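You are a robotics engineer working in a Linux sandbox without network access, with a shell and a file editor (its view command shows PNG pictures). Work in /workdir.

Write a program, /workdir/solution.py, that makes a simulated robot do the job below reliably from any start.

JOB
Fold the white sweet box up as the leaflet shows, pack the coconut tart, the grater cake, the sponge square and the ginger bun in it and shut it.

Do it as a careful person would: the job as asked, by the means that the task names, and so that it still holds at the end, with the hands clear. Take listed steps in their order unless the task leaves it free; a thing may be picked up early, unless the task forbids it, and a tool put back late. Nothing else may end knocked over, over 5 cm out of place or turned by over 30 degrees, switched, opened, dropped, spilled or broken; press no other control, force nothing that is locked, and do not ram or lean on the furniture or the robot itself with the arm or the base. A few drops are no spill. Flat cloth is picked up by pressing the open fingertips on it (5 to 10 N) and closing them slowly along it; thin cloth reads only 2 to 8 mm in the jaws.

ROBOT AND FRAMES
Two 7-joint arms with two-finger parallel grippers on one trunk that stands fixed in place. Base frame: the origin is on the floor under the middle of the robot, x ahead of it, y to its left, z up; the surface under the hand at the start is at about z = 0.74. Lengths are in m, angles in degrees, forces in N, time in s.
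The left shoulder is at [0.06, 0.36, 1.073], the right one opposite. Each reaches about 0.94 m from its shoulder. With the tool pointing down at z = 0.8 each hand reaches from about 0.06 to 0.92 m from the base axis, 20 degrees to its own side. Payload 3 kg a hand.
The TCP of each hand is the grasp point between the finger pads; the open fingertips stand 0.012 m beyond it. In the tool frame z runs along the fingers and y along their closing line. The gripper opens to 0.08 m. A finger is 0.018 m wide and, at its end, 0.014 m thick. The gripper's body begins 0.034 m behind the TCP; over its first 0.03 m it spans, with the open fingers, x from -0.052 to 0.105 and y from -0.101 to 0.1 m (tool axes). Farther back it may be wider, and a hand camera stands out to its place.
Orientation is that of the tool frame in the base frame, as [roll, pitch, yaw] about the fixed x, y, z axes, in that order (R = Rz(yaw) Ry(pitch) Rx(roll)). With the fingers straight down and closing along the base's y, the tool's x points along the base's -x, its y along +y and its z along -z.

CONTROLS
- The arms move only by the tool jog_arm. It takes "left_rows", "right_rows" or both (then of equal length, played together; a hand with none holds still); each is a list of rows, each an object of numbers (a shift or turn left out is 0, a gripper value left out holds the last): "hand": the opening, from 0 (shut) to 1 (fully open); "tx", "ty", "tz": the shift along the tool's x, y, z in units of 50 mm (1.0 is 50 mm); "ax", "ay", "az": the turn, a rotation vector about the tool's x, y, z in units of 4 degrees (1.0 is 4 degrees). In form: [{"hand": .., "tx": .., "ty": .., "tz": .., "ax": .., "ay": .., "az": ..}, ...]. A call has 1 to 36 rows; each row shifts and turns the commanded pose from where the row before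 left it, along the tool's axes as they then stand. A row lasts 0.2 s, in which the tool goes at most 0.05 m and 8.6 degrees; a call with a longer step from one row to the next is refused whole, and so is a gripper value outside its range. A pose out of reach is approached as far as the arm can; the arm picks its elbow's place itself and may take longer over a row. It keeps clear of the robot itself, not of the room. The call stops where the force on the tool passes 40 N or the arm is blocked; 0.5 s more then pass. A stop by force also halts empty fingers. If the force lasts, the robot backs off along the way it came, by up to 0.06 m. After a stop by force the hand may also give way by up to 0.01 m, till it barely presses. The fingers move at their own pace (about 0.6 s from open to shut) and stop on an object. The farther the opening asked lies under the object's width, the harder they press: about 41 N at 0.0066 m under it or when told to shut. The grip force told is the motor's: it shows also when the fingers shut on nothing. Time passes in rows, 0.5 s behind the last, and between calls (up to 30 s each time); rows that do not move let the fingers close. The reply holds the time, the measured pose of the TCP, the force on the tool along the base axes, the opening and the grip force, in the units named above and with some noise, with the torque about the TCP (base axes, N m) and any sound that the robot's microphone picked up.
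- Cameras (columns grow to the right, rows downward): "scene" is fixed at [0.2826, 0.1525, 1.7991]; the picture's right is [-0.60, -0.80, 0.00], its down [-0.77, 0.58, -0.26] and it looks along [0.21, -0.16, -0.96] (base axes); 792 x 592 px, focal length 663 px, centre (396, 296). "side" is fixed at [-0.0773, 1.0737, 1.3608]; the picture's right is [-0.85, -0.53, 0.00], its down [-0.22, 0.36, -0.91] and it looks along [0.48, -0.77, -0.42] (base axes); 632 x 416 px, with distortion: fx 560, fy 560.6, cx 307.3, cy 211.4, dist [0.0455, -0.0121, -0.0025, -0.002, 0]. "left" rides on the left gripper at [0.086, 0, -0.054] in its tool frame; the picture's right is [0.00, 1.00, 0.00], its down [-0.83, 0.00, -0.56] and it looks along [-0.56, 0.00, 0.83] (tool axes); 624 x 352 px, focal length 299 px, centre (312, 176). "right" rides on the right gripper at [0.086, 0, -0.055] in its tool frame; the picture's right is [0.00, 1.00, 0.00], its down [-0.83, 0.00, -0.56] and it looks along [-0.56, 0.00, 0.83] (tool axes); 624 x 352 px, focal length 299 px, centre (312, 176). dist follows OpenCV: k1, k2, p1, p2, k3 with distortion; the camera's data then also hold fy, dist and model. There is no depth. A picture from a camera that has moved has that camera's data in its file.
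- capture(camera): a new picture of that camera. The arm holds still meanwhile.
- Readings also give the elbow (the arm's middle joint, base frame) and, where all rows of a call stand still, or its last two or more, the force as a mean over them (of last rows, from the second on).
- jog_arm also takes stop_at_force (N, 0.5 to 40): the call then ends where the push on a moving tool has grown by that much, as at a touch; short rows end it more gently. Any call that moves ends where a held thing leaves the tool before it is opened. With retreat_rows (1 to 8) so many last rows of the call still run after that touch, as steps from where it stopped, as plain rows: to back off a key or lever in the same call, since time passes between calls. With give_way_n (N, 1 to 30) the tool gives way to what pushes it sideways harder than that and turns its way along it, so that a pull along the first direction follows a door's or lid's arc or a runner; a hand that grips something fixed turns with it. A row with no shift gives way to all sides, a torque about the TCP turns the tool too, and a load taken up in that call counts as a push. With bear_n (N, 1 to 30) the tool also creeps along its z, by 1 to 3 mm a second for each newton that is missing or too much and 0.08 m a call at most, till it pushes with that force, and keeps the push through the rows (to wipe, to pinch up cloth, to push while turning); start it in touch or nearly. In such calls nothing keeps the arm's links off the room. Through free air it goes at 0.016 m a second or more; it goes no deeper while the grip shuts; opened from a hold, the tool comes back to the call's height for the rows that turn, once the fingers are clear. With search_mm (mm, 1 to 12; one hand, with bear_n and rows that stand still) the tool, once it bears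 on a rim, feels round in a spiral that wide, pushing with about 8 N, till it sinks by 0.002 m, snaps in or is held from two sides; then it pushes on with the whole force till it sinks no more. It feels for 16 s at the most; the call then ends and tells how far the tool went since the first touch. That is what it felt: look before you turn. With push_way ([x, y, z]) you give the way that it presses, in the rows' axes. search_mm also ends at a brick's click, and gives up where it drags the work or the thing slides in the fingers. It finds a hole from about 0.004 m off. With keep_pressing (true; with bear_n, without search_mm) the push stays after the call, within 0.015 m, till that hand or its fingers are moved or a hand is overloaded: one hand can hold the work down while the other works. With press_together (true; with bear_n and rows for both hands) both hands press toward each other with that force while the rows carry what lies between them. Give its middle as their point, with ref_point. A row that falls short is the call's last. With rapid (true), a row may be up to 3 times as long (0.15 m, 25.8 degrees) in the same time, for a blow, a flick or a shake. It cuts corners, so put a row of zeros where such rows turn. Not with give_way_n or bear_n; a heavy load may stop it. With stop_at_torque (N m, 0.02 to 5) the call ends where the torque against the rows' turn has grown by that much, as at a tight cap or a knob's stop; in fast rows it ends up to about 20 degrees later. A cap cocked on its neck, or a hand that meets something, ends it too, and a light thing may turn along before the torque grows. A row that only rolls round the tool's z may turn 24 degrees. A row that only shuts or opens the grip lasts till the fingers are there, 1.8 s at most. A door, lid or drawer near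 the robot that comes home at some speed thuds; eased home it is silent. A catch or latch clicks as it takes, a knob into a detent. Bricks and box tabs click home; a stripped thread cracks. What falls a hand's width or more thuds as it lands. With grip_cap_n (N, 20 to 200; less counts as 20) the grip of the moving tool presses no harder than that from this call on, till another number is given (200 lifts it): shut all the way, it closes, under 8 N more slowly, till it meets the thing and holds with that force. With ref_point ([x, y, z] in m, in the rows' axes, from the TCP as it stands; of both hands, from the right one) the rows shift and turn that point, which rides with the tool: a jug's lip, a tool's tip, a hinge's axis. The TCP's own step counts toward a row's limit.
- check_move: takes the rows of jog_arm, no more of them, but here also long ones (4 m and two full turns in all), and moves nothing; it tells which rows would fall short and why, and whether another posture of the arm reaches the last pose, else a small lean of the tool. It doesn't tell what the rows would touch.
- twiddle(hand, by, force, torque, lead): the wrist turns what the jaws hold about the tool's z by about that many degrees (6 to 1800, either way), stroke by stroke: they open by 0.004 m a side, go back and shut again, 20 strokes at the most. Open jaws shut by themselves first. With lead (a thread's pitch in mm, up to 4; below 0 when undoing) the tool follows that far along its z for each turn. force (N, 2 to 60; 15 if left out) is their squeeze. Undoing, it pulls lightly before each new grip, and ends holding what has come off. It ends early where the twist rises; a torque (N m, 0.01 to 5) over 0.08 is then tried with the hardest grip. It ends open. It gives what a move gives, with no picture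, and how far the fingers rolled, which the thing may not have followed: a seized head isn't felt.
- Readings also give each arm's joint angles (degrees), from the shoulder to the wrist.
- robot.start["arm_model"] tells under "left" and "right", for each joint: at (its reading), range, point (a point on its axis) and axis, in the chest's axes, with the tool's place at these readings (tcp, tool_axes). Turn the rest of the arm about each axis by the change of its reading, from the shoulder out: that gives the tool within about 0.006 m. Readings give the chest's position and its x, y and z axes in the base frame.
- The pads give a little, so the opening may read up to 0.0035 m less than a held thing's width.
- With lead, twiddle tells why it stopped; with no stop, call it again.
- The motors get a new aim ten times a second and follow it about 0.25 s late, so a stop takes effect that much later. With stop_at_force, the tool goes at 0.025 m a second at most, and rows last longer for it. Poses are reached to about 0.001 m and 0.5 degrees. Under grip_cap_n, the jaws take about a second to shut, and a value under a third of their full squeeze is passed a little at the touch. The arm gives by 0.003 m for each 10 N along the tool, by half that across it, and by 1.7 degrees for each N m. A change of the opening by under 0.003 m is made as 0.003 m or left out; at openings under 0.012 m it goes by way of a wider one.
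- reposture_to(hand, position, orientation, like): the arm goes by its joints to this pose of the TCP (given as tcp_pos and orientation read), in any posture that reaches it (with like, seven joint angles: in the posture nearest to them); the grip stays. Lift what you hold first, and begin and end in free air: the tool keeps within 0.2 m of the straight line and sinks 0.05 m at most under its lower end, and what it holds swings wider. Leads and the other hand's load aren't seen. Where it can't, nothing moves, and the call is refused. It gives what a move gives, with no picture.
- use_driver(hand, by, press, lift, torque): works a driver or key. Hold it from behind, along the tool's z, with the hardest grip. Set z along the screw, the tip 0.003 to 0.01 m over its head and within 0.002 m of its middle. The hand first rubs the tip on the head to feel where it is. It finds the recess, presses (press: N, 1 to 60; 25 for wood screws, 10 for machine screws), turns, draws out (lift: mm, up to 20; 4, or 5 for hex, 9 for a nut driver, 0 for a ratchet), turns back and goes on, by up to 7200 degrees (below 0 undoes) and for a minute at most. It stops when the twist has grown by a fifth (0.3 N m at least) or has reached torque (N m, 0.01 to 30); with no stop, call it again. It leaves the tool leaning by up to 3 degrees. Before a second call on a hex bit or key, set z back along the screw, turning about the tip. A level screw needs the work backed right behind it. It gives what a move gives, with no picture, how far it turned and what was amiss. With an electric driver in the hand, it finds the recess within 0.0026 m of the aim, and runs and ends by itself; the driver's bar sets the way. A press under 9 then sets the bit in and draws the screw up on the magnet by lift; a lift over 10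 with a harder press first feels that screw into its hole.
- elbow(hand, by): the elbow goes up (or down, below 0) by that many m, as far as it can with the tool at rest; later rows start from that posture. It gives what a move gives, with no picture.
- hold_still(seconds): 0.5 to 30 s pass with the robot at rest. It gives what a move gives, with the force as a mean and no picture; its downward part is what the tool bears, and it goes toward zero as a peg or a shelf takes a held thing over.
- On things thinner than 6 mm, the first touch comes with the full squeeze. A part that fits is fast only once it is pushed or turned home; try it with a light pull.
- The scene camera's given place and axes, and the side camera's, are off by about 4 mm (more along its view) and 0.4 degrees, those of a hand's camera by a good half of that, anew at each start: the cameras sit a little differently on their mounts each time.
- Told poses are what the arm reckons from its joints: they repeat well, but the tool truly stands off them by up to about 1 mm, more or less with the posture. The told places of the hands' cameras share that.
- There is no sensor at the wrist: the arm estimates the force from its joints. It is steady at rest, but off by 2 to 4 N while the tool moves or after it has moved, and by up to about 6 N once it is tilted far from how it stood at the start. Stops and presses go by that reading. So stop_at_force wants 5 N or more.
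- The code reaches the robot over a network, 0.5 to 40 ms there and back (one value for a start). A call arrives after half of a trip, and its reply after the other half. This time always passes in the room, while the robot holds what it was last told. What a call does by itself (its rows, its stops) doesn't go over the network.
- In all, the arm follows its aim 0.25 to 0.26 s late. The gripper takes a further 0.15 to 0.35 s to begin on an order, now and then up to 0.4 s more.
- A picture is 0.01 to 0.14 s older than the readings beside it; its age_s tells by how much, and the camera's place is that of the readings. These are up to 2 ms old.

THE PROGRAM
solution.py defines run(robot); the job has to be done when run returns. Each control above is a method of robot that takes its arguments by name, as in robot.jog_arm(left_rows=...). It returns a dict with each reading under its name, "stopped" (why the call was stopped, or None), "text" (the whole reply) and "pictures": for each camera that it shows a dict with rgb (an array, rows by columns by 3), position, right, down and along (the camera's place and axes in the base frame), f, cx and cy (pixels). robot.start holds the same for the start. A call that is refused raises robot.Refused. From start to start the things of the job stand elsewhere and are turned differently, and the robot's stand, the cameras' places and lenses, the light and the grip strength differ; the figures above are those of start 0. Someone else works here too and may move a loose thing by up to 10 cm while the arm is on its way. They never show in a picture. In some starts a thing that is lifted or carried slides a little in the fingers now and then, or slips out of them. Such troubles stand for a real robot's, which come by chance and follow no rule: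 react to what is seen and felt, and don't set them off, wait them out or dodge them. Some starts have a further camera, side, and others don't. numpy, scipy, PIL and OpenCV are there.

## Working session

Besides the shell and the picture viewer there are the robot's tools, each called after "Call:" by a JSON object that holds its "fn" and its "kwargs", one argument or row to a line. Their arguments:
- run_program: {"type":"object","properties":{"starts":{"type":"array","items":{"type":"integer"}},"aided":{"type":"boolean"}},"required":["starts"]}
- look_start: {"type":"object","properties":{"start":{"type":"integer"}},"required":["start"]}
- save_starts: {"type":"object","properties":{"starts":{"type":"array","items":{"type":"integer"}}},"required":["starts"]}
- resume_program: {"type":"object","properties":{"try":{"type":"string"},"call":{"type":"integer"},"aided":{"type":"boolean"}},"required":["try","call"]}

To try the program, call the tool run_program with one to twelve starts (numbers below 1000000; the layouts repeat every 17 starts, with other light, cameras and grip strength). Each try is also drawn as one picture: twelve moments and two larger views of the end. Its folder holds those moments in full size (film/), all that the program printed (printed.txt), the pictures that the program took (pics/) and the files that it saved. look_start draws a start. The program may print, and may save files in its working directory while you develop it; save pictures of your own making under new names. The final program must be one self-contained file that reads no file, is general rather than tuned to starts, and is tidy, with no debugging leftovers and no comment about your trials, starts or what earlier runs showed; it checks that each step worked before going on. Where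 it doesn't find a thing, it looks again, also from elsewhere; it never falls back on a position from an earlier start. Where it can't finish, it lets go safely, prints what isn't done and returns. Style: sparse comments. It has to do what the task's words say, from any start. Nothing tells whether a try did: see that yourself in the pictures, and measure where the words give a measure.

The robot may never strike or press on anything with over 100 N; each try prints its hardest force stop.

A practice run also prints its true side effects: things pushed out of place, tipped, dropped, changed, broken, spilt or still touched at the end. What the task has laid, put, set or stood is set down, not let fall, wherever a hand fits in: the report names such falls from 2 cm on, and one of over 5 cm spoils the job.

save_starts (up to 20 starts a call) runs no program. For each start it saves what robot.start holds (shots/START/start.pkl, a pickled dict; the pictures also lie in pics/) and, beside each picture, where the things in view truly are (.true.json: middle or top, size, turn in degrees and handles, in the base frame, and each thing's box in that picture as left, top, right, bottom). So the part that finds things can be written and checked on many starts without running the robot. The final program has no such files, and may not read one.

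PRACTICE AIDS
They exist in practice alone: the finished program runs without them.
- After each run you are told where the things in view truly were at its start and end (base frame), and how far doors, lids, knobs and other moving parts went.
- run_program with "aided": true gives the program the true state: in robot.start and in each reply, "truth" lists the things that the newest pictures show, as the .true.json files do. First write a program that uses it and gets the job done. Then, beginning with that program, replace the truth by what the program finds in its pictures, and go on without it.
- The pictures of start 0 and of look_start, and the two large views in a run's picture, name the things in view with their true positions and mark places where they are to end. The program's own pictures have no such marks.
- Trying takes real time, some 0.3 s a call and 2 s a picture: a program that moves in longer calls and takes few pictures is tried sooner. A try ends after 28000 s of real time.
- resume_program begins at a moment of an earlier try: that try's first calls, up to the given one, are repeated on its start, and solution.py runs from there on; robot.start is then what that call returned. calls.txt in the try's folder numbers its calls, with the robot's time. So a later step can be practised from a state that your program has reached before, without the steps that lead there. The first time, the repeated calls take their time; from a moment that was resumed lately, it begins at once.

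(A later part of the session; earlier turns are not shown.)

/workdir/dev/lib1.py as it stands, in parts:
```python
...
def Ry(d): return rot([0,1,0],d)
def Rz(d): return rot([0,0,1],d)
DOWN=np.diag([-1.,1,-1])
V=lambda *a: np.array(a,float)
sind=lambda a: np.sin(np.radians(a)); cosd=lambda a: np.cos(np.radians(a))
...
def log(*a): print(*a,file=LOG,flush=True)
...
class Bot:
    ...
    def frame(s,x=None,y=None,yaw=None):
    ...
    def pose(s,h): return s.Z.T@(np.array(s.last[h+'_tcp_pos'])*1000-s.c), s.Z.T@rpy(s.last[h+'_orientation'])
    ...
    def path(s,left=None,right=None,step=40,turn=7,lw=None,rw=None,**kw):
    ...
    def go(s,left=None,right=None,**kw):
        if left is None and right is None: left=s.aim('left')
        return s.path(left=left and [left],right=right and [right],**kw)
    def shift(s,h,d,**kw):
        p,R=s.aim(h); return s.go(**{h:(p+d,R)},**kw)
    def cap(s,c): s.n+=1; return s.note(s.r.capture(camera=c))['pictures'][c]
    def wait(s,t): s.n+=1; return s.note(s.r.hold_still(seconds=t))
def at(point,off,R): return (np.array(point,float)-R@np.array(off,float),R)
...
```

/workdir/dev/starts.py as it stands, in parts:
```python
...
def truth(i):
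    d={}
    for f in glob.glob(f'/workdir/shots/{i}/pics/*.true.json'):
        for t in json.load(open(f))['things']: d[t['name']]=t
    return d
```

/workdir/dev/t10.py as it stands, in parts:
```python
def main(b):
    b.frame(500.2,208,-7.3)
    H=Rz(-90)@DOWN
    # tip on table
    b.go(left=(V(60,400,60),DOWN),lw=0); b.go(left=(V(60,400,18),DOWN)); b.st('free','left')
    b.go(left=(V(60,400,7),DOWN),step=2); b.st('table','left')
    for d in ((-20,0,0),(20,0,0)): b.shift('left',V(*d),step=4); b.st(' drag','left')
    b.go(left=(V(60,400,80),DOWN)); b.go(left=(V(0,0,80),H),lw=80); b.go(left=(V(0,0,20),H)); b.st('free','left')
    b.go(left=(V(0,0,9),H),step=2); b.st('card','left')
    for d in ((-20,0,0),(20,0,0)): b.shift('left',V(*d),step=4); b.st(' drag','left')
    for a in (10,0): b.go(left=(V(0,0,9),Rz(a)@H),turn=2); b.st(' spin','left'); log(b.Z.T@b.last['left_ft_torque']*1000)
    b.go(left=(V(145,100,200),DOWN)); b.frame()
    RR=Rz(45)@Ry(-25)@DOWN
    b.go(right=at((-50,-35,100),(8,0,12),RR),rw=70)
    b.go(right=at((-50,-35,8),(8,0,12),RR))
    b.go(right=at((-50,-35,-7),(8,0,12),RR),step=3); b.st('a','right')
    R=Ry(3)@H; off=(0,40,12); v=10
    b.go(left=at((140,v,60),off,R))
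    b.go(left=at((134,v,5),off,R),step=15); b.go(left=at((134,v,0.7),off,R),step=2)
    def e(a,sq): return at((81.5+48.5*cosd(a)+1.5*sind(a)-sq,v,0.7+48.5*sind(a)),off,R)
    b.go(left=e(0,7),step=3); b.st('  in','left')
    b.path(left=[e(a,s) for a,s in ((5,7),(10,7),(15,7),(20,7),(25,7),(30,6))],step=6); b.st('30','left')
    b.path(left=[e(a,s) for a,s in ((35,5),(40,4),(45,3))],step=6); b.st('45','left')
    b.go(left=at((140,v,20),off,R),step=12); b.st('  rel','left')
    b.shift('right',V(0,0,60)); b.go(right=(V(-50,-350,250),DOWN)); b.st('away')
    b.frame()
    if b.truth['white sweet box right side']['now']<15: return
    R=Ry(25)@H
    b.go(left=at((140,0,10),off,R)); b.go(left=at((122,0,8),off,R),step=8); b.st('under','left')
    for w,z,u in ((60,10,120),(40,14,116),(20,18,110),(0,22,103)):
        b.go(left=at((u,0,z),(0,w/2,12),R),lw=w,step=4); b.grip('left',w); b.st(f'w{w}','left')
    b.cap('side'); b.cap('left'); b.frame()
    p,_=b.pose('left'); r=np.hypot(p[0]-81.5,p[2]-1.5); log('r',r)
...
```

Call:
{"fn": "run_program", "kwargs": {
  "starts": [3],
  "aided": true
}}

```text
start 3: the program ran to its end; ended at 9 s after 6 calls; force stops 1, the hardest at 40 N; side effects: none; picture: runs/013_start3/film.png
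truly, at the start (base frame, m): white sweet box middle [0.5, 0.208, 0.741], turned -7.0 degrees; coconut tart middle [0.635, -0.133, 0.762], turned 162.0 degrees; white sweet box inside top [0.501, 0.21, 0.743], turned -7.0 degrees; grater cake middle [0.609, -0.211, 0.762], turned 166.0 degrees; sponge square middle [0.583, -0.288, 0.762], turned 157.0 degrees; ginger bun middle [0.557, -0.366, 0.762], turned 162.0 degrees; cooling board middle [0.596, -0.249, 0.746], turned 162.0 degrees; white sweet box right side middle [0.606, 0.195, 0.741], turned to 0.0 degrees (shut 90.0, open 0.0); white sweet box right back ear middle [0.62, 0.304, 0.741], turned to 0.0 degrees (shut 90.0, open 0.0); white sweet box right front ear middle [0.592, 0.083, 0.741], turned to -0.0 degrees (shut 90.0, open 0.0); leaflet middle [0.872, 0.054, 0.873], turned -83.0 degrees; white sweet box back wall middle [0.514, 0.318, 0.741], turned to -0.0 degrees (shut 90.0, open 0.0); white sweet box front wall middle [0.486, 0.098, 0.741], turned to -0.0 degrees (shut 90.0, open 0.0); white sweet box wall top middle [0.483, 0.07, 0.741], turned to -0.0 degrees (shut 90.0, open 0.0); white sweet box right lid wing middle [0.623, 0.415, 0.741], turned to 0.0 degrees (shut 90.0, open 0.0); white sweet box inner wall middle [0.48, 0.043, 0.741], turned to 0.0 degrees (shut 90.0, open 0.0)
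truly, at the end (base frame, m): white sweet box middle [0.5, 0.208, 0.741], turned -7.0 degrees; coconut tart middle [0.635, -0.133, 0.762], turned 162.0 degrees; white sweet box inside top [0.501, 0.21, 0.743], turned -7.0 degrees; grater cake middle [0.609, -0.211, 0.762], turned 166.0 degrees; sponge square middle [0.583, -0.288, 0.762], turned 157.0 degrees; ginger bun middle [0.557, -0.366, 0.762], turned 162.0 degrees; white sweet box lid flap middle [0.541, 0.524, 0.741], turned to 0.0 degrees (shut 90.0, open 0.0); white sweet box right lid wing middle [0.623, 0.415, 0.741], turned to 0.0 degrees (shut 90.0, open 0.0); white sweet box lid middle [0.528, 0.423, 0.741], turned to 0.0 degrees (shut 90.0, open 0.0); white sweet box left lid wing middle [0.433, 0.439, 0.741], turned to 0.0 degrees (shut 90.0, open 0.0); cooling board middle [0.596, -0.249, 0.746], turned 162.0 degrees; white sweet box back wall middle [0.514, 0.318, 0.741], turned to -0.0 degrees (shut 90.0, open 0.0); white sweet box right back ear middle [0.62, 0.304, 0.741], turned to 0.0 degrees (shut 90.0, open 0.0); white sweet box left back ear middle [0.409, 0.331, 0.741], turned to 0.0 degrees (shut 90.0, open 0.0); white sweet box right side middle [0.606, 0.195, 0.741], turned to 0.0 degrees (shut 90.0, open 0.0); white sweet box left side middle [0.395, 0.221, 0.741], turned to 0.0 degrees (shut 90.0, open 0.0)
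truly, parts that move: white sweet box right side turns from 90 (shut) to 0 (open) degrees: 0 at the start, 0 to 0 on the way, 0 at the end; white sweet box right back ear turns from 90 (shut) to 0 (open) degrees: 0 at the start, 0 to 0 on the way, 0 at the end; white sweet box right front ear turns from 90 (shut) to 0 (open) degrees: -0 at the start, -0 to -0 on the way, -0 at the end; white sweet box back wall turns from 90 (shut) to 0 (open) degrees: -0 at the start, -0 to -0 on the way, -0 at the end; white sweet box front wall turns from 90 (shut) to 0 (open) degrees: -0 at the start, -0 to -0 on the way, -0 at the end; white sweet box wall top turns from 90 (shut) to 0 (open) degrees: -0 at the start, -0 to -0 on the way, -0 at the end; white sweet box right lid wing turns from 90 (shut) to 0 (open) degrees: 0 at the start, 0 to 0 on the way, 0 at the end; white sweet box inner wall turns from 90 (shut) to 0 (open) degrees: 0 at the start, 0 to 0 on the way, 0 at the end
```

```bash
cd /workdir; cat $(ls -d runs/* | tail -1)/log.txt
```

```text
frame 500.2 208 -7.3
2 free l[ 60.3 399.6  17.8] e[ 0.3 -0.4 -0.2] r[ 0.1 -0.  -0. ] F[ 0.5  0.6 -0.1] w0.0/31  box[-0.2 -0.   1. ] -7.0 t0
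3 table l[ 59.5 399.5  11.8] e[-0.5 -0.5  4.8] r[ 0.1 -0.  -0. ] F[-3.7 -0.8 12. ] w0.0/31  box[-0.2 -0.   1. ] -7.0 t0
4  drag l[ 44. 399.  12.] e[ 4. -1.  5.] r[ 0.1 -0.4  0.1] F[9.7 0.5 8.3] w0.0/31  box[-0.2 -0.   1. ] -7.0 t0
5 STOP stopped in row 5 (left hand): the force on the tool passed its limit at 40 N (the readings are from after the stop); the commanded pose is now the measured one
5 halt l[ 49.9 400.5  12.2] e[0. 0. 0.] r[0. 0. 0.] F[2.1 1.1 0.9] w9.6/4 r[  99.5 -492.6  269.6] e[ 0.  -0.2  0. ] r[0. 0. 0.] F[1.  0.2 1.8] w79.9/0  box[-0.2 -0.   1. ] -7.0 t0
```

```bash
cd /workdir; python3 - <<'E'
s=open('dev/t10.py').read().split('\n')
s=[l for i,l in enumerate(s) if i not in (3,4,5,6)]
s='\n'.join(s).replace("b.go(left=(V(60,400,80),DOWN)); ","").replace("(V(0,0,9),H)","(V(0,0,11),H)").replace("V(0,0,9),Rz","V(0,0,11),Rz")
open('dev/t10.py','w').write(s)
E
cat dev/lib1.py dev/t10.py > solution.py; head -8 dev/t10.py
```

```text
def main(b):
    b.frame(500.2,208,-7.3)
    H=Rz(-90)@DOWN
    b.go(left=(V(0,0,80),H),lw=80); b.go(left=(V(0,0,20),H)); b.st('free','left')
    b.go(left=(V(0,0,11),H),step=2); b.st('card','left')
    for d in ((-20,0,0),(20,0,0)): b.shift('left',V(*d),step=4); b.st(' drag','left')
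    for a in (10,0): b.go(left=(V(0,0,11),Rz(a)@H),turn=2); b.st(' spin','left'); log(b.Z.T@b.last['left_ft_torque']*1000)
    b.go(left=(V(145,100,200),DOWN)); b.frame()
```

Call:
{"fn": "run_program", "kwargs": {
  "starts": [3],
  "aided": true
}}

```text
start 3: the program ran to its end; ended at 9 s after 6 calls; force stops 1, the hardest at 40 N; side effects: sweet box is still touched; picture: runs/014_start3/film.png
truly, at the start (base frame, m): white sweet box middle [0.5, 0.208, 0.741], turned -7.0 degrees; coconut tart middle [0.635, -0.133, 0.762], turned 162.0 degrees; white sweet box inside top [0.501, 0.21, 0.743], turned -7.0 degrees; grater cake middle [0.609, -0.211, 0.762], turned 166.0 degrees; sponge square middle [0.583, -0.288, 0.762], turned 157.0 degrees; ginger bun middle [0.557, -0.366, 0.762], turned 162.0 degrees; cooling board middle [0.596, -0.249, 0.746], turned 162.0 degrees; white sweet box right side middle [0.606, 0.195, 0.741], turned to 0.0 degrees (shut 90.0, open 0.0); white sweet box right back ear middle [0.62, 0.304, 0.741], turned to 0.0 degrees (shut 90.0, open 0.0); white sweet box right front ear middle [0.592, 0.083, 0.741], turned to -0.0 degrees (shut 90.0, open 0.0); leaflet middle [0.872, 0.054, 0.873], turned -83.0 degrees; white sweet box back wall middle [0.514, 0.318, 0.741], turned to -0.0 degrees (shut 90.0, open 0.0); white sweet box front wall middle [0.486, 0.098, 0.741], turned to -0.0 degrees (shut 90.0, open 0.0); white sweet box wall top middle [0.483, 0.07, 0.741], turned to -0.0 degrees (shut 90.0, open 0.0); white sweet box right lid wing middle [0.623, 0.415, 0.741], turned to 0.0 degrees (shut 90.0, open 0.0); white sweet box inner wall middle [0.48, 0.043, 0.741], turned to 0.0 degrees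 (shut 90.0, open 0.0)
truly, at the end (base frame, m): white sweet box middle [0.493, 0.208, 0.741], turned -8.0 degrees; coconut tart middle [0.635, -0.133, 0.762], turned 162.0 degrees; white sweet box inside top [0.493, 0.21, 0.743], turned -8.0 degrees; grater cake middle [0.609, -0.211, 0.762], turned 166.0 degrees; sponge square middle [0.583, -0.288, 0.762], turned 157.0 degrees; ginger bun middle [0.557, -0.366, 0.762], turned 162.0 degrees; white sweet box left side middle [0.388, 0.222, 0.742], turned to 0.1 degrees (shut 90.0, open 0.0); white sweet box right side middle [0.598, 0.193, 0.742], turned to 0.1 degrees (shut 90.0, open 0.0); white sweet box back wall middle [0.508, 0.318, 0.742], turned to 0.0 degrees (shut 90.0, open 0.0); white sweet box front wall middle [0.478, 0.098, 0.742], turned to 0.0 degrees (shut 90.0, open 0.0); white sweet box wall top middle [0.474, 0.07, 0.742], turned to -0.0 degrees (shut 90.0, open 0.0); white sweet box left back ear middle [0.403, 0.332, 0.742], turned to 0.1 degrees (shut 90.0, open 0.0); white sweet box left front ear middle [0.372, 0.111, 0.742], turned to 0.0 degrees (shut 90.0, open 0.0); white sweet box right back ear middle [0.613, 0.303, 0.742], turned to 0.1 degrees (shut 90.0, open 0.0); white sweet box right front ear middle [0.582, 0.082, 0.742], turned to 0.0 degrees (shut 90.0, open 0.0); white sweet box inner wall middle [0.47, 0.043, 0.742], turned to -0.0 degrees (shut 90.0, open 0.0)
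truly, parts that move: white sweet box right side turns from 90 (shut) to 0 (open) degrees: 0 at the start, 0 to 0.1 on the way, 0.1 at the end; white sweet box right back ear turns from 90 (shut) to 0 (open) degrees: 0 at the start, 0 to 0.1 on the way, 0.1 at the end; white sweet box right front ear turns from 90 (shut) to 0 (open) degrees: -0 at the start, -0 to -0 on the way, 0 at the end; white sweet box back wall turns from 90 (shut) to 0 (open) degrees: -0 at the start, -0 to -0 on the way, 0 at the end; white sweet box front wall turns from 90 (shut) to 0 (open) degrees: -0 at the start, -0 to -0 on the way, 0 at the end; white sweet box wall top turns from 90 (shut) to 0 (open) degrees: -0 at the start, -0 to -0 on the way, -0 at the end; white sweet box right lid wing turns from 90 (shut) to 0 (open) degrees: 0 at the start, 0 to 0 on the way, 0 at the end; white sweet box inner wall turns from 90 (shut) to 0 (open) degrees: 0 at the start, 0 to 0 on the way, -0 at the end
```

```bash
cd /workdir; cat $(ls -d runs/* | tail -1)/log.txt
```

```text
frame 500.2 208 -7.3
2 free l[ 0.6 -0.5 20.4] e[ 0.6 -0.5  0.4] r[-0.3 -0.  -0. ] F[1.6 0.  1.4] w79.9/0  box[-0.2 -0.   1. ] -7.0 t0
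3 card l[ 0.5  0.1 14.8] e[0.5 0.1 3.8] r[-0.2 -0.  -0. ] F[-1.7  1.2 12. ] w79.9/0  box[0.8 0.1 1. ] -7.0 t0
4  drag l[-17.3  -0.8  14.8] e[ 2.7 -0.8  3.8] r[-0.2 -0.  -0. ] F[5.5 1.8 9.8] w79.9/0  box[-11.1  -1.4   1. ] -8.0 t0
5 STOP stopped in row 4 (left hand): the force on the tool passed its limit at 40 N (the readings are from after the stop); the commanded pose is now the measured one
5 halt l[-10.7  -0.4  15.2] e[0. 0. 0.] r[0. 0. 0.] F[0.8 0.  1.8] w79.9/0 r[  99.6 -492.4  269.6] e[ 0.1 -0.1  0. ] r[0. 0. 0.] F[0.4 1.3 1.9] w79.9/0  box[-7.1 -0.9  1. ] -8.0 t0
```

```bash
cd /workdir; python3 - <<'E'
s=open('dev/t10.py').read().split('\n')
s=[l for i,l in enumerate(s) if i not in (3,4,5,6)]
s='\n'.join(s).replace("DOWN)); b.frame()","DOWN),lw=80)")
open('dev/t10.py','w').write(s)
E
cat dev/lib1.py dev/t10.py > solution.py; head -6 dev/t10.py
```

```text
def main(b):
    b.frame(500.2,208,-7.3)
    H=Rz(-90)@DOWN
    b.go(left=(V(145,100,200),DOWN),lw=80)
    RR=Rz(45)@Ry(-25)@DOWN
    b.go(right=at((-50,-35,100),(8,0,12),RR),rw=70)
```

Call:
{"fn": "run_program", "kwargs": {
  "starts": [3],
  "aided": true
}}

```text
start 3: the program ran to its end; ended at 23 s after 13 calls; force stops 0; side effects: none; picture: runs/015_start3/film.png
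truly, at the start (base frame, m): white sweet box middle [0.5, 0.208, 0.741], turned -7.0 degrees; coconut tart middle [0.635, -0.133, 0.762], turned 162.0 degrees; white sweet box inside top [0.501, 0.21, 0.743], turned -7.0 degrees; grater cake middle [0.609, -0.211, 0.762], turned 166.0 degrees; sponge square middle [0.583, -0.288, 0.762], turned 157.0 degrees; ginger bun middle [0.557, -0.366, 0.762], turned 162.0 degrees; cooling board middle [0.596, -0.249, 0.746], turned 162.0 degrees; white sweet box right side middle [0.606, 0.195, 0.741], turned to 0.0 degrees (shut 90.0, open 0.0); white sweet box right back ear middle [0.62, 0.304, 0.741], turned to 0.0 degrees (shut 90.0, open 0.0); white sweet box right front ear middle [0.592, 0.083, 0.741], turned to -0.0 degrees (shut 90.0, open 0.0); leaflet middle [0.872, 0.054, 0.873], turned -83.0 degrees; white sweet box back wall middle [0.514, 0.318, 0.741], turned to -0.0 degrees (shut 90.0, open 0.0); white sweet box front wall middle [0.486, 0.098, 0.741], turned to -0.0 degrees (shut 90.0, open 0.0); white sweet box wall top middle [0.483, 0.07, 0.741], turned to -0.0 degrees (shut 90.0, open 0.0); white sweet box right lid wing middle [0.623, 0.415, 0.741], turned to 0.0 degrees (shut 90.0, open 0.0); white sweet box inner wall middle [0.48, 0.043, 0.741], turned to 0.0 degrees (shut 90.0, open 0.0)
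truly, at the end (base frame, m): white sweet box middle [0.498, 0.21, 0.741], turned -7.0 degrees; coconut tart middle [0.635, -0.133, 0.762], turned 162.0 degrees; white sweet box inside top [0.499, 0.211, 0.743], turned -7.0 degrees; grater cake middle [0.609, -0.211, 0.762], turned 166.0 degrees; sponge square middle [0.583, -0.288, 0.762], turned 157.0 degrees; ginger bun middle [0.557, -0.366, 0.762], turned 162.0 degrees; white sweet box right side middle [0.604, 0.197, 0.742], turned to 0.0 degrees (shut 90.0, open 0.0); white sweet box right back ear middle [0.617, 0.307, 0.742], turned to 0.0 degrees (shut 90.0, open 0.0); white sweet box right front ear middle [0.591, 0.086, 0.742], turned to 0.0 degrees (shut 90.0, open 0.0); white sweet box back wall middle [0.511, 0.32, 0.741], turned to 0.0 degrees (shut 90.0, open 0.0); white sweet box front wall middle [0.486, 0.099, 0.742], turned to 0.0 degrees (shut 90.0, open 0.0); white sweet box wall top middle [0.482, 0.071, 0.742], turned to -0.0 degrees (shut 90.0, open 0.0); white sweet box inner wall middle [0.479, 0.044, 0.742], turned to -0.0 degrees (shut 90.0, open 0.0); white sweet box left side middle [0.393, 0.222, 0.742], turned to 0.0 degrees (shut 90.0, open 0.0); white sweet box right lid wing middle [0.619, 0.417, 0.742], turned to -0.0 degrees (shut 90.0, open 0.0); white sweet box left back ear middle [0.406, 0.332, 0.742], turned to 0.0 degrees (shut 90.0, open 0.0)
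truly, parts that move: white sweet box right side turns from 90 (shut) to 0 (open) degrees: 0 at the start, 0 to 2.5 on the way, 0 at the end; white sweet box right back ear turns from 90 (shut) to 0 (open) degrees: 0 at the start, 0 to 0 on the way, 0 at the end; white sweet box right front ear turns from 90 (shut) to 0 (open) degrees: -0 at the start, -0 to -0 on the way, 0 at the end; white sweet box back wall turns from 90 (shut) to 0 (open) degrees: -0 at the start, -0 to -0 on the way, 0 at the end; white sweet box front wall turns from 90 (shut) to 0 (open) degrees: -0 at the start, -0 to -0 on the way, 0 at the end; white sweet box wall top turns from 90 (shut) to 0 (open) degrees: -0 at the start, -0 to -0 on the way, -0 at the end; white sweet box right lid wing turns from 90 (shut) to 0 (open) degrees: 0 at the start, 0 to 0 on the way, -0 at the end; white sweet box inner wall turns from 90 (shut) to 0 (open) degrees: 0 at the start, 0 to 0 on the way, -0 at the end
```

```bash
cd /workdir; cat $(ls -d runs/* | tail -1)/log.txt
```

```text
frame 500.2 208 -7.3
4 a r[-48.5 -33.2  17.5] e[-0.   0.2 10.2] r[ 0.3 -0.1 -0.1] F[-1.2 -5.2 18.9] w70.0/1  box[0.8 0.1 1. ] -7.0 t0
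8   in l[88.4 11.4 16.8] e[4.7 1.4 2. ] r[ 0.  -0.8  0.3] F[12.1  3.  -0.2] w79.9/0 RS=2.5 box[-1.4  1.8  1. ] -7.0 t0
9 30 l[78.9  9.8 38.6] e[-0.  -0.2 -0.4] r[-0.1 -0.2  0.1] F[1.5 1.8 0.7] w79.9/0  box[-2.4  1.7  1. ] -7.0 t0
10 45 l[74.8  9.9 48.9] e[ 0.3 -0.1 -0.2] r[-0.1 -0.2  0.1] F[1.5 0.1 0.6] w79.9/0  box[-2.4  1.7  1. ] -7.0 t0
11   rel l[100.7   9.3  34. ] e[ 0.1 -0.7 -0.1] r[-0.1 -0.1  0.1] F[ 1.4 -0.2  1.2] w79.9/0  box[-2.4  1.7  1. ] -7.0 t0
13 away  box[-2.4  1.7  1. ] -7.0 t0
frame 498.0 210.0 -6.77
```

```bash
cd /workdir; python3 - <<'E'
s=open('dev/t10.py').read()
a=s.index("    b.go(left=at((140,v,60)"); z=s.index("    b.shift('right',V(0,0,60))")
new='''    def e(a,sq): return at((81.5+48.5*cosd(a)+1.5*sind(a)-sq,v,0.2+48.5*sind(a)),off,R)
    def st(tag):
        b.st(tag,'left','right'); p,Q=b.pose('left'); t=p+Q@off; a=b.truth['white sweet box right side']['now']
        log('     tip',t,'corner z',round(1.5+48.5*sind(a)-1.5*cosd(a),1))
    b.go(left=at((140,v,60),off,R))
    b.go(left=at((134,v,5),off,R),step=15); b.go(left=at((134,v,0.2),off,R),step=2); st('down')
    b.go(left=e(0,11),step=3); st('  in')
    for aa,s in (((3,6),12),((10,14),12),((18,22),12),((26,30),10),((35,40,45),6)):
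        b.path(left=[e(a,s) for a in aa],step=6); st(str(aa[-1]))
    b.go(left=at((140,v,20),off,R),step=12); b.st('  rel','left')
'''
s=s[:a]+new+s[z:]
s=s.replace("(-50,-35,-7)","(-50,-35,-10)").replace("R=Ry(3)@H","R=Ry(2.6)@H")
open('dev/t10.py','w').write(s)
E
cat dev/lib1.py dev/t10.py > solution.py
```

```text
(no output)
```

Call:
{"fn": "run_program", "kwargs": {
  "starts": [3],
  "aided": true
}}

```text
start 3: the program ran to its end; ended at 26 s after 16 calls; force stops 0; side effects: none; picture: runs/016_start3/film.png
truly, at the start (base frame, m): white sweet box middle [0.5, 0.208, 0.741], turned -7.0 degrees; coconut tart middle [0.635, -0.133, 0.762], turned 162.0 degrees; white sweet box inside top [0.501, 0.21, 0.743], turned -7.0 degrees; grater cake middle [0.609, -0.211, 0.762], turned 166.0 degrees; sponge square middle [0.583, -0.288, 0.762], turned 157.0 degrees; ginger bun middle [0.557, -0.366, 0.762], turned 162.0 degrees; cooling board middle [0.596, -0.249, 0.746], turned 162.0 degrees; white sweet box right side middle [0.606, 0.195, 0.741], turned to 0.0 degrees (shut 90.0, open 0.0); white sweet box right back ear middle [0.62, 0.304, 0.741], turned to 0.0 degrees (shut 90.0, open 0.0); white sweet box right front ear middle [0.592, 0.083, 0.741], turned to -0.0 degrees (shut 90.0, open 0.0); leaflet middle [0.872, 0.054, 0.873], turned -83.0 degrees; white sweet box back wall middle [0.514, 0.318, 0.741], turned to -0.0 degrees (shut 90.0, open 0.0); white sweet box front wall middle [0.486, 0.098, 0.741], turned to -0.0 degrees (shut 90.0, open 0.0); white sweet box wall top middle [0.483, 0.07, 0.741], turned to -0.0 degrees (shut 90.0, open 0.0); white sweet box right lid wing middle [0.623, 0.415, 0.741],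 turned to 0.0 degrees (shut 90.0, open 0.0); white sweet box inner wall middle [0.48, 0.043, 0.741], turned to 0.0 degrees (shut 90.0, open 0.0)
truly, at the end (base frame, m): white sweet box middle [0.497, 0.211, 0.741], turned -7.0 degrees; coconut tart middle [0.635, -0.133, 0.762], turned 162.0 degrees; white sweet box inside top [0.497, 0.213, 0.743], turned -7.0 degrees; grater cake middle [0.609, -0.211, 0.762], turned 166.0 degrees; sponge square middle [0.583, -0.288, 0.762], turned 157.0 degrees; ginger bun middle [0.557, -0.366, 0.762], turned 162.0 degrees; white sweet box right side middle [0.602, 0.199, 0.746], turned to 9.9 degrees (shut 90.0, open 0.0); white sweet box right back ear middle [0.614, 0.309, 0.746], turned to 0.0 degrees (shut 90.0, open 0.0); white sweet box right front ear middle [0.589, 0.087, 0.746], turned to 0.0 degrees (shut 90.0, open 0.0); white sweet box back wall middle [0.51, 0.321, 0.741], turned to -0.0 degrees (shut 90.0, open 0.0); white sweet box front wall middle [0.484, 0.1, 0.742], turned to 0.0 degrees (shut 90.0, open 0.0); white sweet box wall top middle [0.481, 0.073, 0.742], turned to -0.0 degrees (shut 90.0, open 0.0); white sweet box inner wall middle [0.478, 0.045, 0.742], turned to -0.0 degrees (shut 90.0, open 0.0); white sweet box left side middle [0.391, 0.223, 0.742], turned to 0.1 degrees (shut 90.0, open 0.0); white sweet box right lid wing middle [0.618, 0.419, 0.742], turned to 0.0 degrees (shut 90.0, open 0.0); white sweet box left back ear middle [0.404, 0.333, 0.742], turned to 0.1 degrees (shut 90.0, open 0.0)
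truly, parts that move: white sweet box right side turns from 90 (shut) to 0 (open) degrees: 0 at the start, 0 to 31.7 on the way, 9.9 at the end; white sweet box right back ear turns from 90 (shut) to 0 (open) degrees: 0 at the start, 0 to 0 on the way, 0 at the end; white sweet box right front ear turns from 90 (shut) to 0 (open) degrees: -0 at the start, -0 to -0 on the way, 0 at the end; white sweet box back wall turns from 90 (shut) to 0 (open) degrees: -0 at the start, -0 to -0 on the way, -0 at the end; white sweet box front wall turns from 90 (shut) to 0 (open) degrees: -0 at the start, -0 to -0 on the way, 0 at the end; white sweet box wall top turns from 90 (shut) to 0 (open) degrees: -0 at the start, -0 to -0 on the way, -0 at the end; white sweet box right lid wing turns from 90 (shut) to 0 (open) degrees: 0 at the start, 0 to 0 on the way, 0 at the end; white sweet box inner wall turns from 90 (shut) to 0 (open) degrees: 0 at the start, 0 to 0 on the way, -0 at the end
```

```bash
cd /workdir; cat $(ls -d runs/* | tail -1)/log.txt
```

```text
frame 500.2 208 -7.3
4 a r[-48.5 -33.1  17.4] e[-0.   0.3 13.1] r[ 0.3 -0.1 -0.1] F[-2.1 -7.4 24.6] w70.0/1  box[0.8 0.1 1. ] -7.0 t0
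7 down l[94.2  9.1 14.2] e[-0.4 -0.9  0.2] r[ 0.  -0.2  0.1] F[0.6 2.3 2.2] w79.9/0 r[-48.3 -32.8  17.4] e[ 0.1  0.7 13.1] r[ 0.3 -0.2 -0.1] F[-1.7 -6.2 23.8] w70.0/1  box[0.7 1.1 1. ] -7.0 t0
     tip [133.7   9.2   0.5] corner z 0.0
8   in l[85.6 12.1 16.8] e[6.  2.1 2.8] r[ 0.1 -1.   0.6] F[19.6  6.6 -2.2] w80.2/0 r[-51.9 -31.7  17.5] e[-3.4  1.8 13.2] r[ 0.3 -0.1  0.4] F[-5.  -5.3 24.5] w70.0/0 RS=3.8 box[-3.6  2.6  1. ] -7.0 t0
     tip [125.2  12.5   3.7] corner z 3.2
9 6 l[84.8 11.9 21. ] e[6.3 1.9 1.9] r[ 0.1 -1.   0.7] F[19.   8.  -1.5] w80.2/0 r[-52.2 -31.7  17.4] e[-3.7  1.8 13.1] r[ 0.3 -0.   0.4] F[-5.6 -5.1 24.4] w70.0/0 RS=8.9 box[-4.5  2.4  1. ] -7.0 t0
     tip [124.4  12.4   7.9] corner z 7.5
10 14 l[83.5 12.2 27.9] e[6.  2.2 2.2] r[ 0.1 -1.   0.6] F[16.8  5.6 -1.5] w80.2/0 r[-52.2 -31.7  17.4] e[-3.7  1.8 13.1] r[ 0.3 -0.   0.3] F[-5.4 -4.6 24. ] w70.0/0 RS=17.0 box[-4.5  2.4  1. ] -7.0 t0
     tip [123.2  12.7  14.8] corner z 14.2
11 22 l[81.1 12.1 34.5] e[5.5 2.1 2.3] r[ 0.  -1.   0.5] F[15.3  3.8  0.6] w80.2/0 r[-52.3 -31.6  17.4] e[-3.8  1.9 13.1] r[ 0.3 -0.1  0.3] F[-5.3 -4.2 24.3] w70.0/0 RS=25.3 box[-4.5  2.4  1. ] -7.0 t0
     tip [120.8  12.5  21.4] corner z 20.9
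12 30 l[78.6 12.1 39.6] e[3.8 2.1 1.3] r[ 0.  -0.7  0.5] F[11.9  2.9 -0.2] w79.9/0 r[-52.3 -31.6  17.4] e[-3.8  1.9 13.1] r[ 0.3 -0.1  0.3] F[-5.1 -4.4 24. ] w70.0/0 RS=31.7 box[-4.5  2.4  1. ] -7.0 t0
     tip [118.2  12.4  26.3] corner z 25.7
13 45 l[71.   9.4 48.2] e[-0.5 -0.6 -0.1] r[ 0.  -0.1  0.1] F[ 1.8 -1.4 -0.5] w79.9/0 r[-52.  -31.5  17.5] e[-3.6  2.  13.2] r[ 0.3 -0.1  0.3] F[-4.5 -3.9 23.7] w70.0/0 RS=9.9 box[-3.6  2.6  1. ] -7.0 t0
     tip [110.4   9.5  34.5] corner z 8.4
14   rel l[99.7  9.5 32.9] e[-0.9 -0.5 -0.9] r[-0.  -0.   0.1] F[ 0.7 -0.4 -1.3] w79.9/0 RS=9.9 box[-3.6  2.6  1. ] -7.0 t0
16 away RS=9.9 box[-3.6  2.6  1. ] -7.0 t0
frame 497.0 211.0 -6.77
```

```bash
cd /workdir; cat > dev/t11.py <<'E'
def main(b):
    b.frame(500.2,208,-7.3)
    H=Rz(-90)@DOWN
    b.go(left=(V(145,100,200),DOWN),lw=80)
    RR=Rz(45)@Ry(-25)@DOWN
    b.go(right=at((-50,-35,100),(8,0,12),RR),rw=70)
    b.go(right=at((-50,-35,8),(8,0,12),RR))
    b.go(right=at((-50,-35,-10),(8,0,12),RR),step=3)
    R=Ry(2.6)@H; off=(0,40,12); v=10
    def e(a,sq): return at((81.5+48.5*cosd(a)+1.5*sind(a)-sq,v,0.2+48.5*sind(a)),off,R)
    b.go(left=at((140,v,60),off,R))
    b.go(left=at((134,v,5),off,R),step=15); b.go(left=at((134,v,0.2),off,R),step=2)
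    b.go(left=e(0,11),step=3)
    b.path(left=[e(a,12) for a in (5,10,15,20,25,30)],step=6); b.st('30','left')
    b.path(left=[e(a,4) for a in (20,10)]+[at((138,v,8),off,R)],step=12); b.st('  rel','left')
    b.frame(); v=25
    R=Ry(20)@H; off=(0,15,12)
    b.go(left=at((136,v,5.8),off,R),lw=30)
    def f(a):
        C=V(81.5+48.5*cosd(a)+1.5*sind(a),v,1.5+48.5*sind(a)-1.5*cosd(a))
        if a<=70: return at(C-min(12,(C[2]-5.8)/cosd(20))*V(sind(20),0,cosd(20))-V(2,0,0),off,R)
        return at(C-12*V(cosd(a),0,sind(a))-V(1,0,0),off,R)
    a0=8
    for a,t in ((30,0),(45,0),(45,8),(60,0),(90,0),(110,0),(110,10),(130,0)):
        b.path(left=[f(x) for x in np.arange(a0,a+1,6)]+[f(a)],step=8); b.st(f'push{a}','left')
        if t: b.wait(t); b.st('  held','left')
        a0=max(8,a-50); b.path(left=[f(x) for x in np.linspace(a,a0,5)[1:]],step=15); b.st('  rel'); b.wait(3); b.st('  rel3')
    b.wait(25); b.st('  rel28')
    b.cap('side')
E
cat dev/lib1.py dev/t11.py > solution.py
```

```text
(no output)
```

Call:
{"fn": "run_program", "kwargs": {
  "starts": [3],
  "aided": true
}}

```text
start 3: the program ran to its end; ended at 15 s after 9 calls; force stops 1, the hardest at 40 N; side effects: sweet box is still touched; picture: runs/017_start3/film.png
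truly, at the start (base frame, m): white sweet box middle [0.5, 0.208, 0.741], turned -7.0 degrees; coconut tart middle [0.635, -0.133, 0.762], turned 162.0 degrees; white sweet box inside top [0.501, 0.21, 0.743], turned -7.0 degrees; grater cake middle [0.609, -0.211, 0.762], turned 166.0 degrees; sponge square middle [0.583, -0.288, 0.762], turned 157.0 degrees; ginger bun middle [0.557, -0.366, 0.762], turned 162.0 degrees; cooling board middle [0.596, -0.249, 0.746], turned 162.0 degrees; white sweet box right side middle [0.606, 0.195, 0.741], turned to 0.0 degrees (shut 90.0, open 0.0); white sweet box right back ear middle [0.62, 0.304, 0.741], turned to 0.0 degrees (shut 90.0, open 0.0); white sweet box right front ear middle [0.592, 0.083, 0.741], turned to -0.0 degrees (shut 90.0, open 0.0); leaflet middle [0.872, 0.054, 0.873], turned -83.0 degrees; white sweet box back wall middle [0.514, 0.318, 0.741], turned to -0.0 degrees (shut 90.0, open 0.0); white sweet box front wall middle [0.486, 0.098, 0.741], turned to -0.0 degrees (shut 90.0, open 0.0); white sweet box wall top middle [0.483, 0.07, 0.741], turned to -0.0 degrees (shut 90.0, open 0.0); white sweet box right lid wing middle [0.623, 0.415, 0.741], turned to 0.0 degrees (shut 90.0, open 0.0); white sweet box inner wall middle [0.48, 0.043, 0.741], turned to 0.0 degrees (shut 90.0, open 0.0)
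truly, at the end (base frame, m): white sweet box middle [0.496, 0.21, 0.741], turned -7.0 degrees; coconut tart middle [0.635, -0.133, 0.762], turned 162.0 degrees; white sweet box inside top [0.496, 0.212, 0.743], turned -7.0 degrees; grater cake middle [0.609, -0.211, 0.762], turned 166.0 degrees; sponge square middle [0.583, -0.288, 0.762], turned 157.0 degrees; ginger bun middle [0.557, -0.366, 0.762], turned 162.0 degrees; white sweet box right side middle [0.601, 0.198, 0.742], turned to 1.3 degrees (shut 90.0, open 0.0); white sweet box left side middle [0.39, 0.223, 0.742], turned to 0.1 degrees (shut 90.0, open 0.0); white sweet box front wall middle [0.483, 0.1, 0.742], turned to 0.0 degrees (shut 90.0, open 0.0); white sweet box left front ear middle [0.377, 0.111, 0.742], turned to 0.1 degrees (shut 90.0, open 0.0); white sweet box right back ear middle [0.614, 0.308, 0.742], turned to 0.0 degrees (shut 90.0, open 0.0); white sweet box wall top middle [0.479, 0.072, 0.742], turned to -0.0 degrees (shut 90.0, open 0.0); white sweet box right front ear middle [0.588, 0.087, 0.742], turned to 0.0 degrees (shut 90.0, open 0.0); white sweet box back wall middle [0.508, 0.321, 0.741], turned to 0.0 degrees (shut 90.0, open 0.0); white sweet box inner wall middle [0.476, 0.045, 0.742], turned to -0.0 degrees (shut 90.0, open 0.0); white sweet box left back ear middle [0.403, 0.333, 0.742], turned to 0.1 degrees (shut 90.0, open 0.0)
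truly, parts that move: white sweet box right side turns from 90 (shut) to 0 (open) degrees: 0 at the start, 0 to 1.3 on the way, 1.3 at the end; white sweet box right back ear turns from 90 (shut) to 0 (open) degrees: 0 at the start, 0 to 0 on the way, 0 at the end; white sweet box right front ear turns from 90 (shut) to 0 (open) degrees: -0 at the start, -0 to -0 on the way, 0 at the end; white sweet box back wall turns from 90 (shut) to 0 (open) degrees: -0 at the start, -0 to -0 on the way, 0 at the end; white sweet box front wall turns from 90 (shut) to 0 (open) degrees: -0 at the start, -0 to -0 on the way, 0 at the end; white sweet box wall top turns from 90 (shut) to 0 (open) degrees: -0 at the start, -0 to -0 on the way, -0 at the end; white sweet box right lid wing turns from 90 (shut) to 0 (open) degrees: 0 at the start, 0 to 0 on the way, 0 at the end; white sweet box inner wall turns from 90 (shut) to 0 (open) degrees: 0 at the start, 0 to 0 on the way, -0 at the end
```

```bash
cd /workdir; cat $(ls -d runs/* | tail -1)/log.txt
```

```text
frame 500.2 208 -7.3
8 STOP stopped in row 5 (right hand): the force on the tool passed its limit at 40 N (the readings are from after the stop); the commanded pose is now the measured one
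8 halt l[87.2 12.2 16.2] e[0. 0. 0.] r[0. 0. 0.] F[ 0.9  2.3 -1.4] w79.9/0 r[-48.9 -32.2  17.9] e[-0.4  1.3 13.6] r[ 0.1 -0.   0.3] F[0.9 2.1 2.5] w70.0/0 RS=1.3 box[-4.4  1.5  1. ] -7.0 t0
```

```bash
cd /workdir; python3 - <<'E'
s=open('dev/t11.py').read()
a=s.index("    b.go(left=e(0,11)"); z=s.index("    b.frame(); v=25")
new='''    for top,t in ((8,0),(8,5),(14,0),(14,5),(22,0),(30,0)):
        b.go(left=e(0,7),step=3)
        b.path(left=[e(a,7.5) for a in np.linspace(0,top,top//5+2)[1:]],step=6); b.st(f'lift{top}','left','right')
        if t: b.wait(t); b.st('  held','left')
        b.path(left=[e(top/2,3),at((134,v,3),off,R),at((134,v,0.2),off,R)],step=8); b.st('  rel')
'''
s=s[:a]+new+s[z:]
s=s.replace("(-50,-35,-10),(8,0,12),RR),step=3)","(-50,-35,-7),(8,0,12),RR),step=3); b.shift('right',V(4,0,0)); b.st('hold','right')")
open('dev/t11.py','w').write(s)
E
cat dev/lib1.py dev/t11.py > solution.py
```

```text
(no output)
```

Call:
{"fn": "run_program", "kwargs": {
  "starts": [3],
  "aided": true
}}

```text
start 3: the program ran to its end; ended at 156 s after 57 calls; force stops 0; side effects: sweet box is still touched; sweet box right side is still touched; picture: runs/018_start3/film.png
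truly, at the start (base frame, m): white sweet box middle [0.5, 0.208, 0.741], turned -7.0 degrees; coconut tart middle [0.635, -0.133, 0.762], turned 162.0 degrees; white sweet box inside top [0.501, 0.21, 0.743], turned -7.0 degrees; grater cake middle [0.609, -0.211, 0.762], turned 166.0 degrees; sponge square middle [0.583, -0.288, 0.762], turned 157.0 degrees; ginger bun middle [0.557, -0.366, 0.762], turned 162.0 degrees; cooling board middle [0.596, -0.249, 0.746], turned 162.0 degrees; white sweet box right side middle [0.606, 0.195, 0.741], turned to 0.0 degrees (shut 90.0, open 0.0); white sweet box right back ear middle [0.62, 0.304, 0.741], turned to 0.0 degrees (shut 90.0, open 0.0); white sweet box right front ear middle [0.592, 0.083, 0.741], turned to -0.0 degrees (shut 90.0, open 0.0); leaflet middle [0.872, 0.054, 0.873], turned -83.0 degrees; white sweet box back wall middle [0.514, 0.318, 0.741], turned to -0.0 degrees (shut 90.0, open 0.0); white sweet box front wall middle [0.486, 0.098, 0.741], turned to -0.0 degrees (shut 90.0, open 0.0); white sweet box wall top middle [0.483, 0.07, 0.741], turned to -0.0 degrees (shut 90.0, open 0.0); white sweet box right lid wing middle [0.623, 0.415, 0.741], turned to 0.0 degrees (shut 90.0, open 0.0); white sweet box inner wall middle [0.48, 0.043, 0.741], turned to 0.0 degrees (shut 90.0, open 0.0)
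truly, at the end (base frame, m): white sweet box middle [0.501, 0.213, 0.741], turned -5.0 degrees; coconut tart middle [0.635, -0.133, 0.762], turned 162.0 degrees; white sweet box inside top [0.501, 0.215, 0.743], turned -5.0 degrees; grater cake middle [0.609, -0.211, 0.762], turned 166.0 degrees; sponge square middle [0.583, -0.288, 0.762], turned 157.0 degrees; ginger bun middle [0.557, -0.366, 0.762], turned 162.0 degrees; white sweet box right side middle [0.585, 0.206, 0.766], turned to 83.0 degrees (shut 90.0, open 0.0); white sweet box left side middle [0.395, 0.222, 0.742], turned to 0.1 degrees (shut 90.0, open 0.0); white sweet box right back ear middle [0.594, 0.316, 0.766], turned to 0.0 degrees (shut 90.0, open 0.0); white sweet box front wall middle [0.491, 0.102, 0.742], turned to 0.0 degrees (shut 90.0, open 0.0); white sweet box left front ear middle [0.386, 0.11, 0.742], turned to 0.0 degrees (shut 90.0, open 0.0); white sweet box wall top middle [0.489, 0.074, 0.742], turned to -0.0 degrees (shut 90.0, open 0.0); white sweet box back wall middle [0.51, 0.324, 0.741], turned to 0.0 degrees (shut 90.0, open 0.0); white sweet box right front ear middle [0.575, 0.094, 0.766], turned to -0.0 degrees (shut 90.0, open 0.0); white sweet box inner wall middle [0.487, 0.047, 0.742], turned to -0.0 degrees (shut 90.0, open 0.0); white sweet box left back ear middle [0.404, 0.332, 0.742], turned to 0.1 degrees (shut 90.0, open 0.0)
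truly, parts that move: white sweet box right side turns from 90 (shut) to 0 (open) degrees: 0 at the start, 0 to 129.2 on the way, 83 at the end; white sweet box right back ear turns from 90 (shut) to 0 (open) degrees: 0 at the start, 0 to 0 on the way, 0 at the end; white sweet box right front ear turns from 90 (shut) to 0 (open) degrees: -0 at the start, -0 to -0 on the way, -0 at the end; white sweet box back wall turns from 90 (shut) to 0 (open) degrees: -0 at the start, -0 to -0 on the way, 0 at the end; white sweet box front wall turns from 90 (shut) to 0 (open) degrees: -0 at the start, -0 to -0 on the way, 0 at the end; white sweet box wall top turns from 90 (shut) to 0 (open) degrees: -0 at the start, -0 to -0 on the way, -0 at the end; white sweet box right lid wing turns from 90 (shut) to 0 (open) degrees: 0 at the start, 0 to 0 on the way, 0 at the end; white sweet box inner wall turns from 90 (shut) to 0 (open) degrees: 0 at the start, 0 to 0 on the way, -0 at the end
```

```bash
cd /workdir; cat $(ls -d runs/* | tail -1)/log.txt
```

```text
frame 500.2 208 -7.3
5 hold r[-46.6 -32.1  17.5] e[-2.1  1.4 10.2] r[0.2 0.1 0.1] F[-4.3 -1.6 17. ] w70.0/0  box[1.7 1.2 1. ] -7.0 t0
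10 lift8 l[88.7 12.2 21.6] e[5.9 2.2 0.8] r[ 0.1 -0.8  0.4] F[15.7  2.5 -1.2] w80.2/0 r[-47.9 -31.7  17.4] e[-3.4  1.7 10.1] r[0.2 0.1 0.5] F[-7.  -4.7 20.5] w69.6/0 RS=9.5 box[-0.6  3.   1. ] -6.0 t0
11   rel RS=1.2 box[0.4 3.1 1. ] -6.0 t0
13 lift8 l[88.6 11.5 21.3] e[5.7 1.5 0.5] r[ 0.1 -0.6  0.3] F[14.6 -0.1 -1.8] w80.2/0 r[-48.  -30.7  17.3] e[-3.5  2.7 10. ] r[0.2 0.1 0.6] F[-6.  -2.5 19.4] w69.6/0 RS=10.0 box[-0.7  3.9  1. ] -6.0 t0
14   held l[88.4 11.7 21.3] e[5.6 1.7 0.5] r[ 0.1 -0.6  0.3] F[14.   0.1 -1.3] w80.2/0 RS=10.1 box[-1.7  3.8  1. ] -6.0 t0
15   rel RS=1.0 box[-0.7  3.9  1. ] -6.0 t0
17 lift14 l[87.2 10.3 26.4] e[5.2 0.3 0.7] r[ 0.1 -0.6  0.3] F[14.9  1.1 -2.9] w80.2/0 r[-48.  -30.3  17.3] e[-3.6  3.2 10. ] r[ 0.3 -0.   0.6] F[-5.4 -1.3 18.9] w69.6/0 RS=15.9 box[-1.7  3.8  1. ] -6.0 t0
18   rel RS=2.3 box[-0.7  3.9  1. ] -6.0 t0
20 lift14 l[86.6 10.7 26.7] e[4.6 0.7 1. ] r[ 0.1 -0.6  0.2] F[13.4  0.9 -0.6] w79.9/0 r[-48.  -30.   17.3] e[-3.5  3.4 10. ] r[ 0.3 -0.   0.6] F[-5.8 -0.6 19.5] w69.6/0 RS=17.7 box[-1.8  4.8  1. ] -5.0 t0
21   held l[86.6 10.8 26.5] e[4.6 0.8 0.8] r[ 0.  -0.6  0.2] F[12.5  1.4  0.3] w79.9/0 RS=17.4 box[-1.8  4.8  1. ] -5.0 t0
22   rel RS=6.2 box[-1.8  4.8  1. ] -5.0 t0
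24 lift22 l[84.  10.3 31.9] e[ 3.9  0.3 -0.3] r[ 0.1 -0.4  0.1] F[11.2  0.9 -2.6] w79.9/1 r[-48.  -29.7  17.3] e[-3.6  3.7 10. ] r[ 0.3 -0.1  0.7] F[-6.1 -0.4 19.6] w69.6/0 RS=26.4 box[-1.8  4.8  1. ] -5.0 t0
25   rel RS=9.0 box[-1.8  4.8  1. ] -5.0 t0
27 lift30 l[78.9  9.4 37. ] e[ 1.6 -0.6 -1.3] r[ 0.1 -0.  -0.1] F[ 6.  -0.  -4.2] w79.9/0 r[-47.8 -29.7  17.3] e[-3.4  3.7 10. ] r[ 0.3 -0.1  0.6] F[-5.   0.9 18.4] w69.6/0 RS=37.9 box[-1.8  4.8  1. ] -5.0 t0
28   rel RS=15.5 box[-1.8  4.8  1. ] -5.0 t0
frame 499.0 213.0 -4.97
30 push30 l[112.4  25.2  30.5] e[4.3 0.2 0.9] r[-0.  -0.4 -0. ] F[ 8.4 -1.5 -1.1] w30.7/4 RS=26.3 box[0. 0. 1.] -5.0 t0
31   rel RS=15.6 box[0. 0. 1.] -5.0 t0
32   rel3 RS=15.6 box[1.  0.1 1. ] -5.0 t0
33 push45 l[105.4  25.1  41.2] e[4.7 0.1 1.3] r[-0.  -0.4 -0. ] F[ 9.5 -1.3 -1.2] w30.7/4 RS=42.0 box[1.  0.1 1. ] -5.0 t0
34   rel RS=17.7 box[1.  0.1 1. ] -5.0 t0
35   rel3 RS=17.7 box[1.  0.1 1. ] -5.0 t0
36 push45 l[104.2  25.2  40.6] e[3.4 0.2 0.7] r[-0.  -0.2 -0. ] F[ 5.9  1.1 -1.7] w30.4/3 RS=43.4 box[1.  0.1 1. ] -5.0 t0
37   held l[104.1  25.3  40.6] e[3.3 0.3 0.7] r[-0.  -0.2 -0. ] F[ 5.4  1.7 -1.2] w30.4/3 RS=43.6 box[1.  0.1 1. ] -5.0 t0
38   rel RS=23.0 box[1.  0.1 1. ] -5.0 t0
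39   rel3 RS=23.0 box[1.  0.1 1. ] -5.0 t0
40 push60 l[91.3 24.6 46.1] e[ 0.4 -0.4 -1.8] r[ 0.1  0.2 -0. ] F[ 5.3 -1.  -2.2] w30.4/1 RS=61.2 box[1.  0.1 1. ] -5.0 t0
41   rel RS=27.8 box[1.  0.1 1. ] -5.0 t0
42   rel3 RS=27.8 box[1.  0.1 1. ] -5.0 t0
43 push90 l[73.6 25.1 52.6] e[ 1.6  0.1 -1.8] r[ 0.1 -0.1  0.1] F[ 5.9  0.9 -2.4] w30.4/3 RS=89.1 box[1.  0.1 1. ] -5.0 t0
44   rel RS=43.1 box[1.  0.1 1. ] -5.0 t0
45   rel3 RS=43.1 box[1.  0.1 1. ] -5.0 t0
46 push110 l[61.4 24.9 52.4] e[ 1.9 -0.1 -0.3] r[ 0.  -0.3  0.1] F[5.7 1.3 0.4] w30.4/2 RS=109.1 box[1.  0.1 1. ] -5.0 t0
47   rel RS=62.6 box[1.  0.1 1. ] -5.0 t0
48   rel3 RS=62.5 box[1.  0.1 1. ] -5.0 t0
49 push110 l[61.6 24.7 52.8] e[ 2.2 -0.3  0.1] r[ 0.  -0.2  0.1] F[ 7.6  0.4 -0.4] w30.4/2 RS=109.0 box[1.  0.1 1. ] -5.0 t0
50   held l[61.4 24.7 52.8] e[ 2.  -0.3  0.1] r[ 0.  -0.2  0.1] F[ 7.   0.4 -0.2] w30.4/3 RS=109.3 box[1.  0.1 1. ] -5.0 t0
51   rel RS=63.9 box[1.  0.1 1. ] -5.0 t0
52   rel3 RS=63.9 box[1.  0.1 1. ] -5.0 t0
53 push130 l[49.8 24.7 47.5] e[ 1.6 -0.3  0.7] r[-0.  -0.3 -0. ] F[6.8 0.5 0.4] w30.4/1 RS=129.2 box[1.  0.1 1. ] -5.0 t0
54   rel RS=82.9 box[1.  0.1 1. ] -5.0 t0
55   rel3 RS=82.9 box[1.  0.1 1. ] -5.0 t0
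56   rel28 RS=83.0 box[2.  0.2 1. ] -5.0 t0
```

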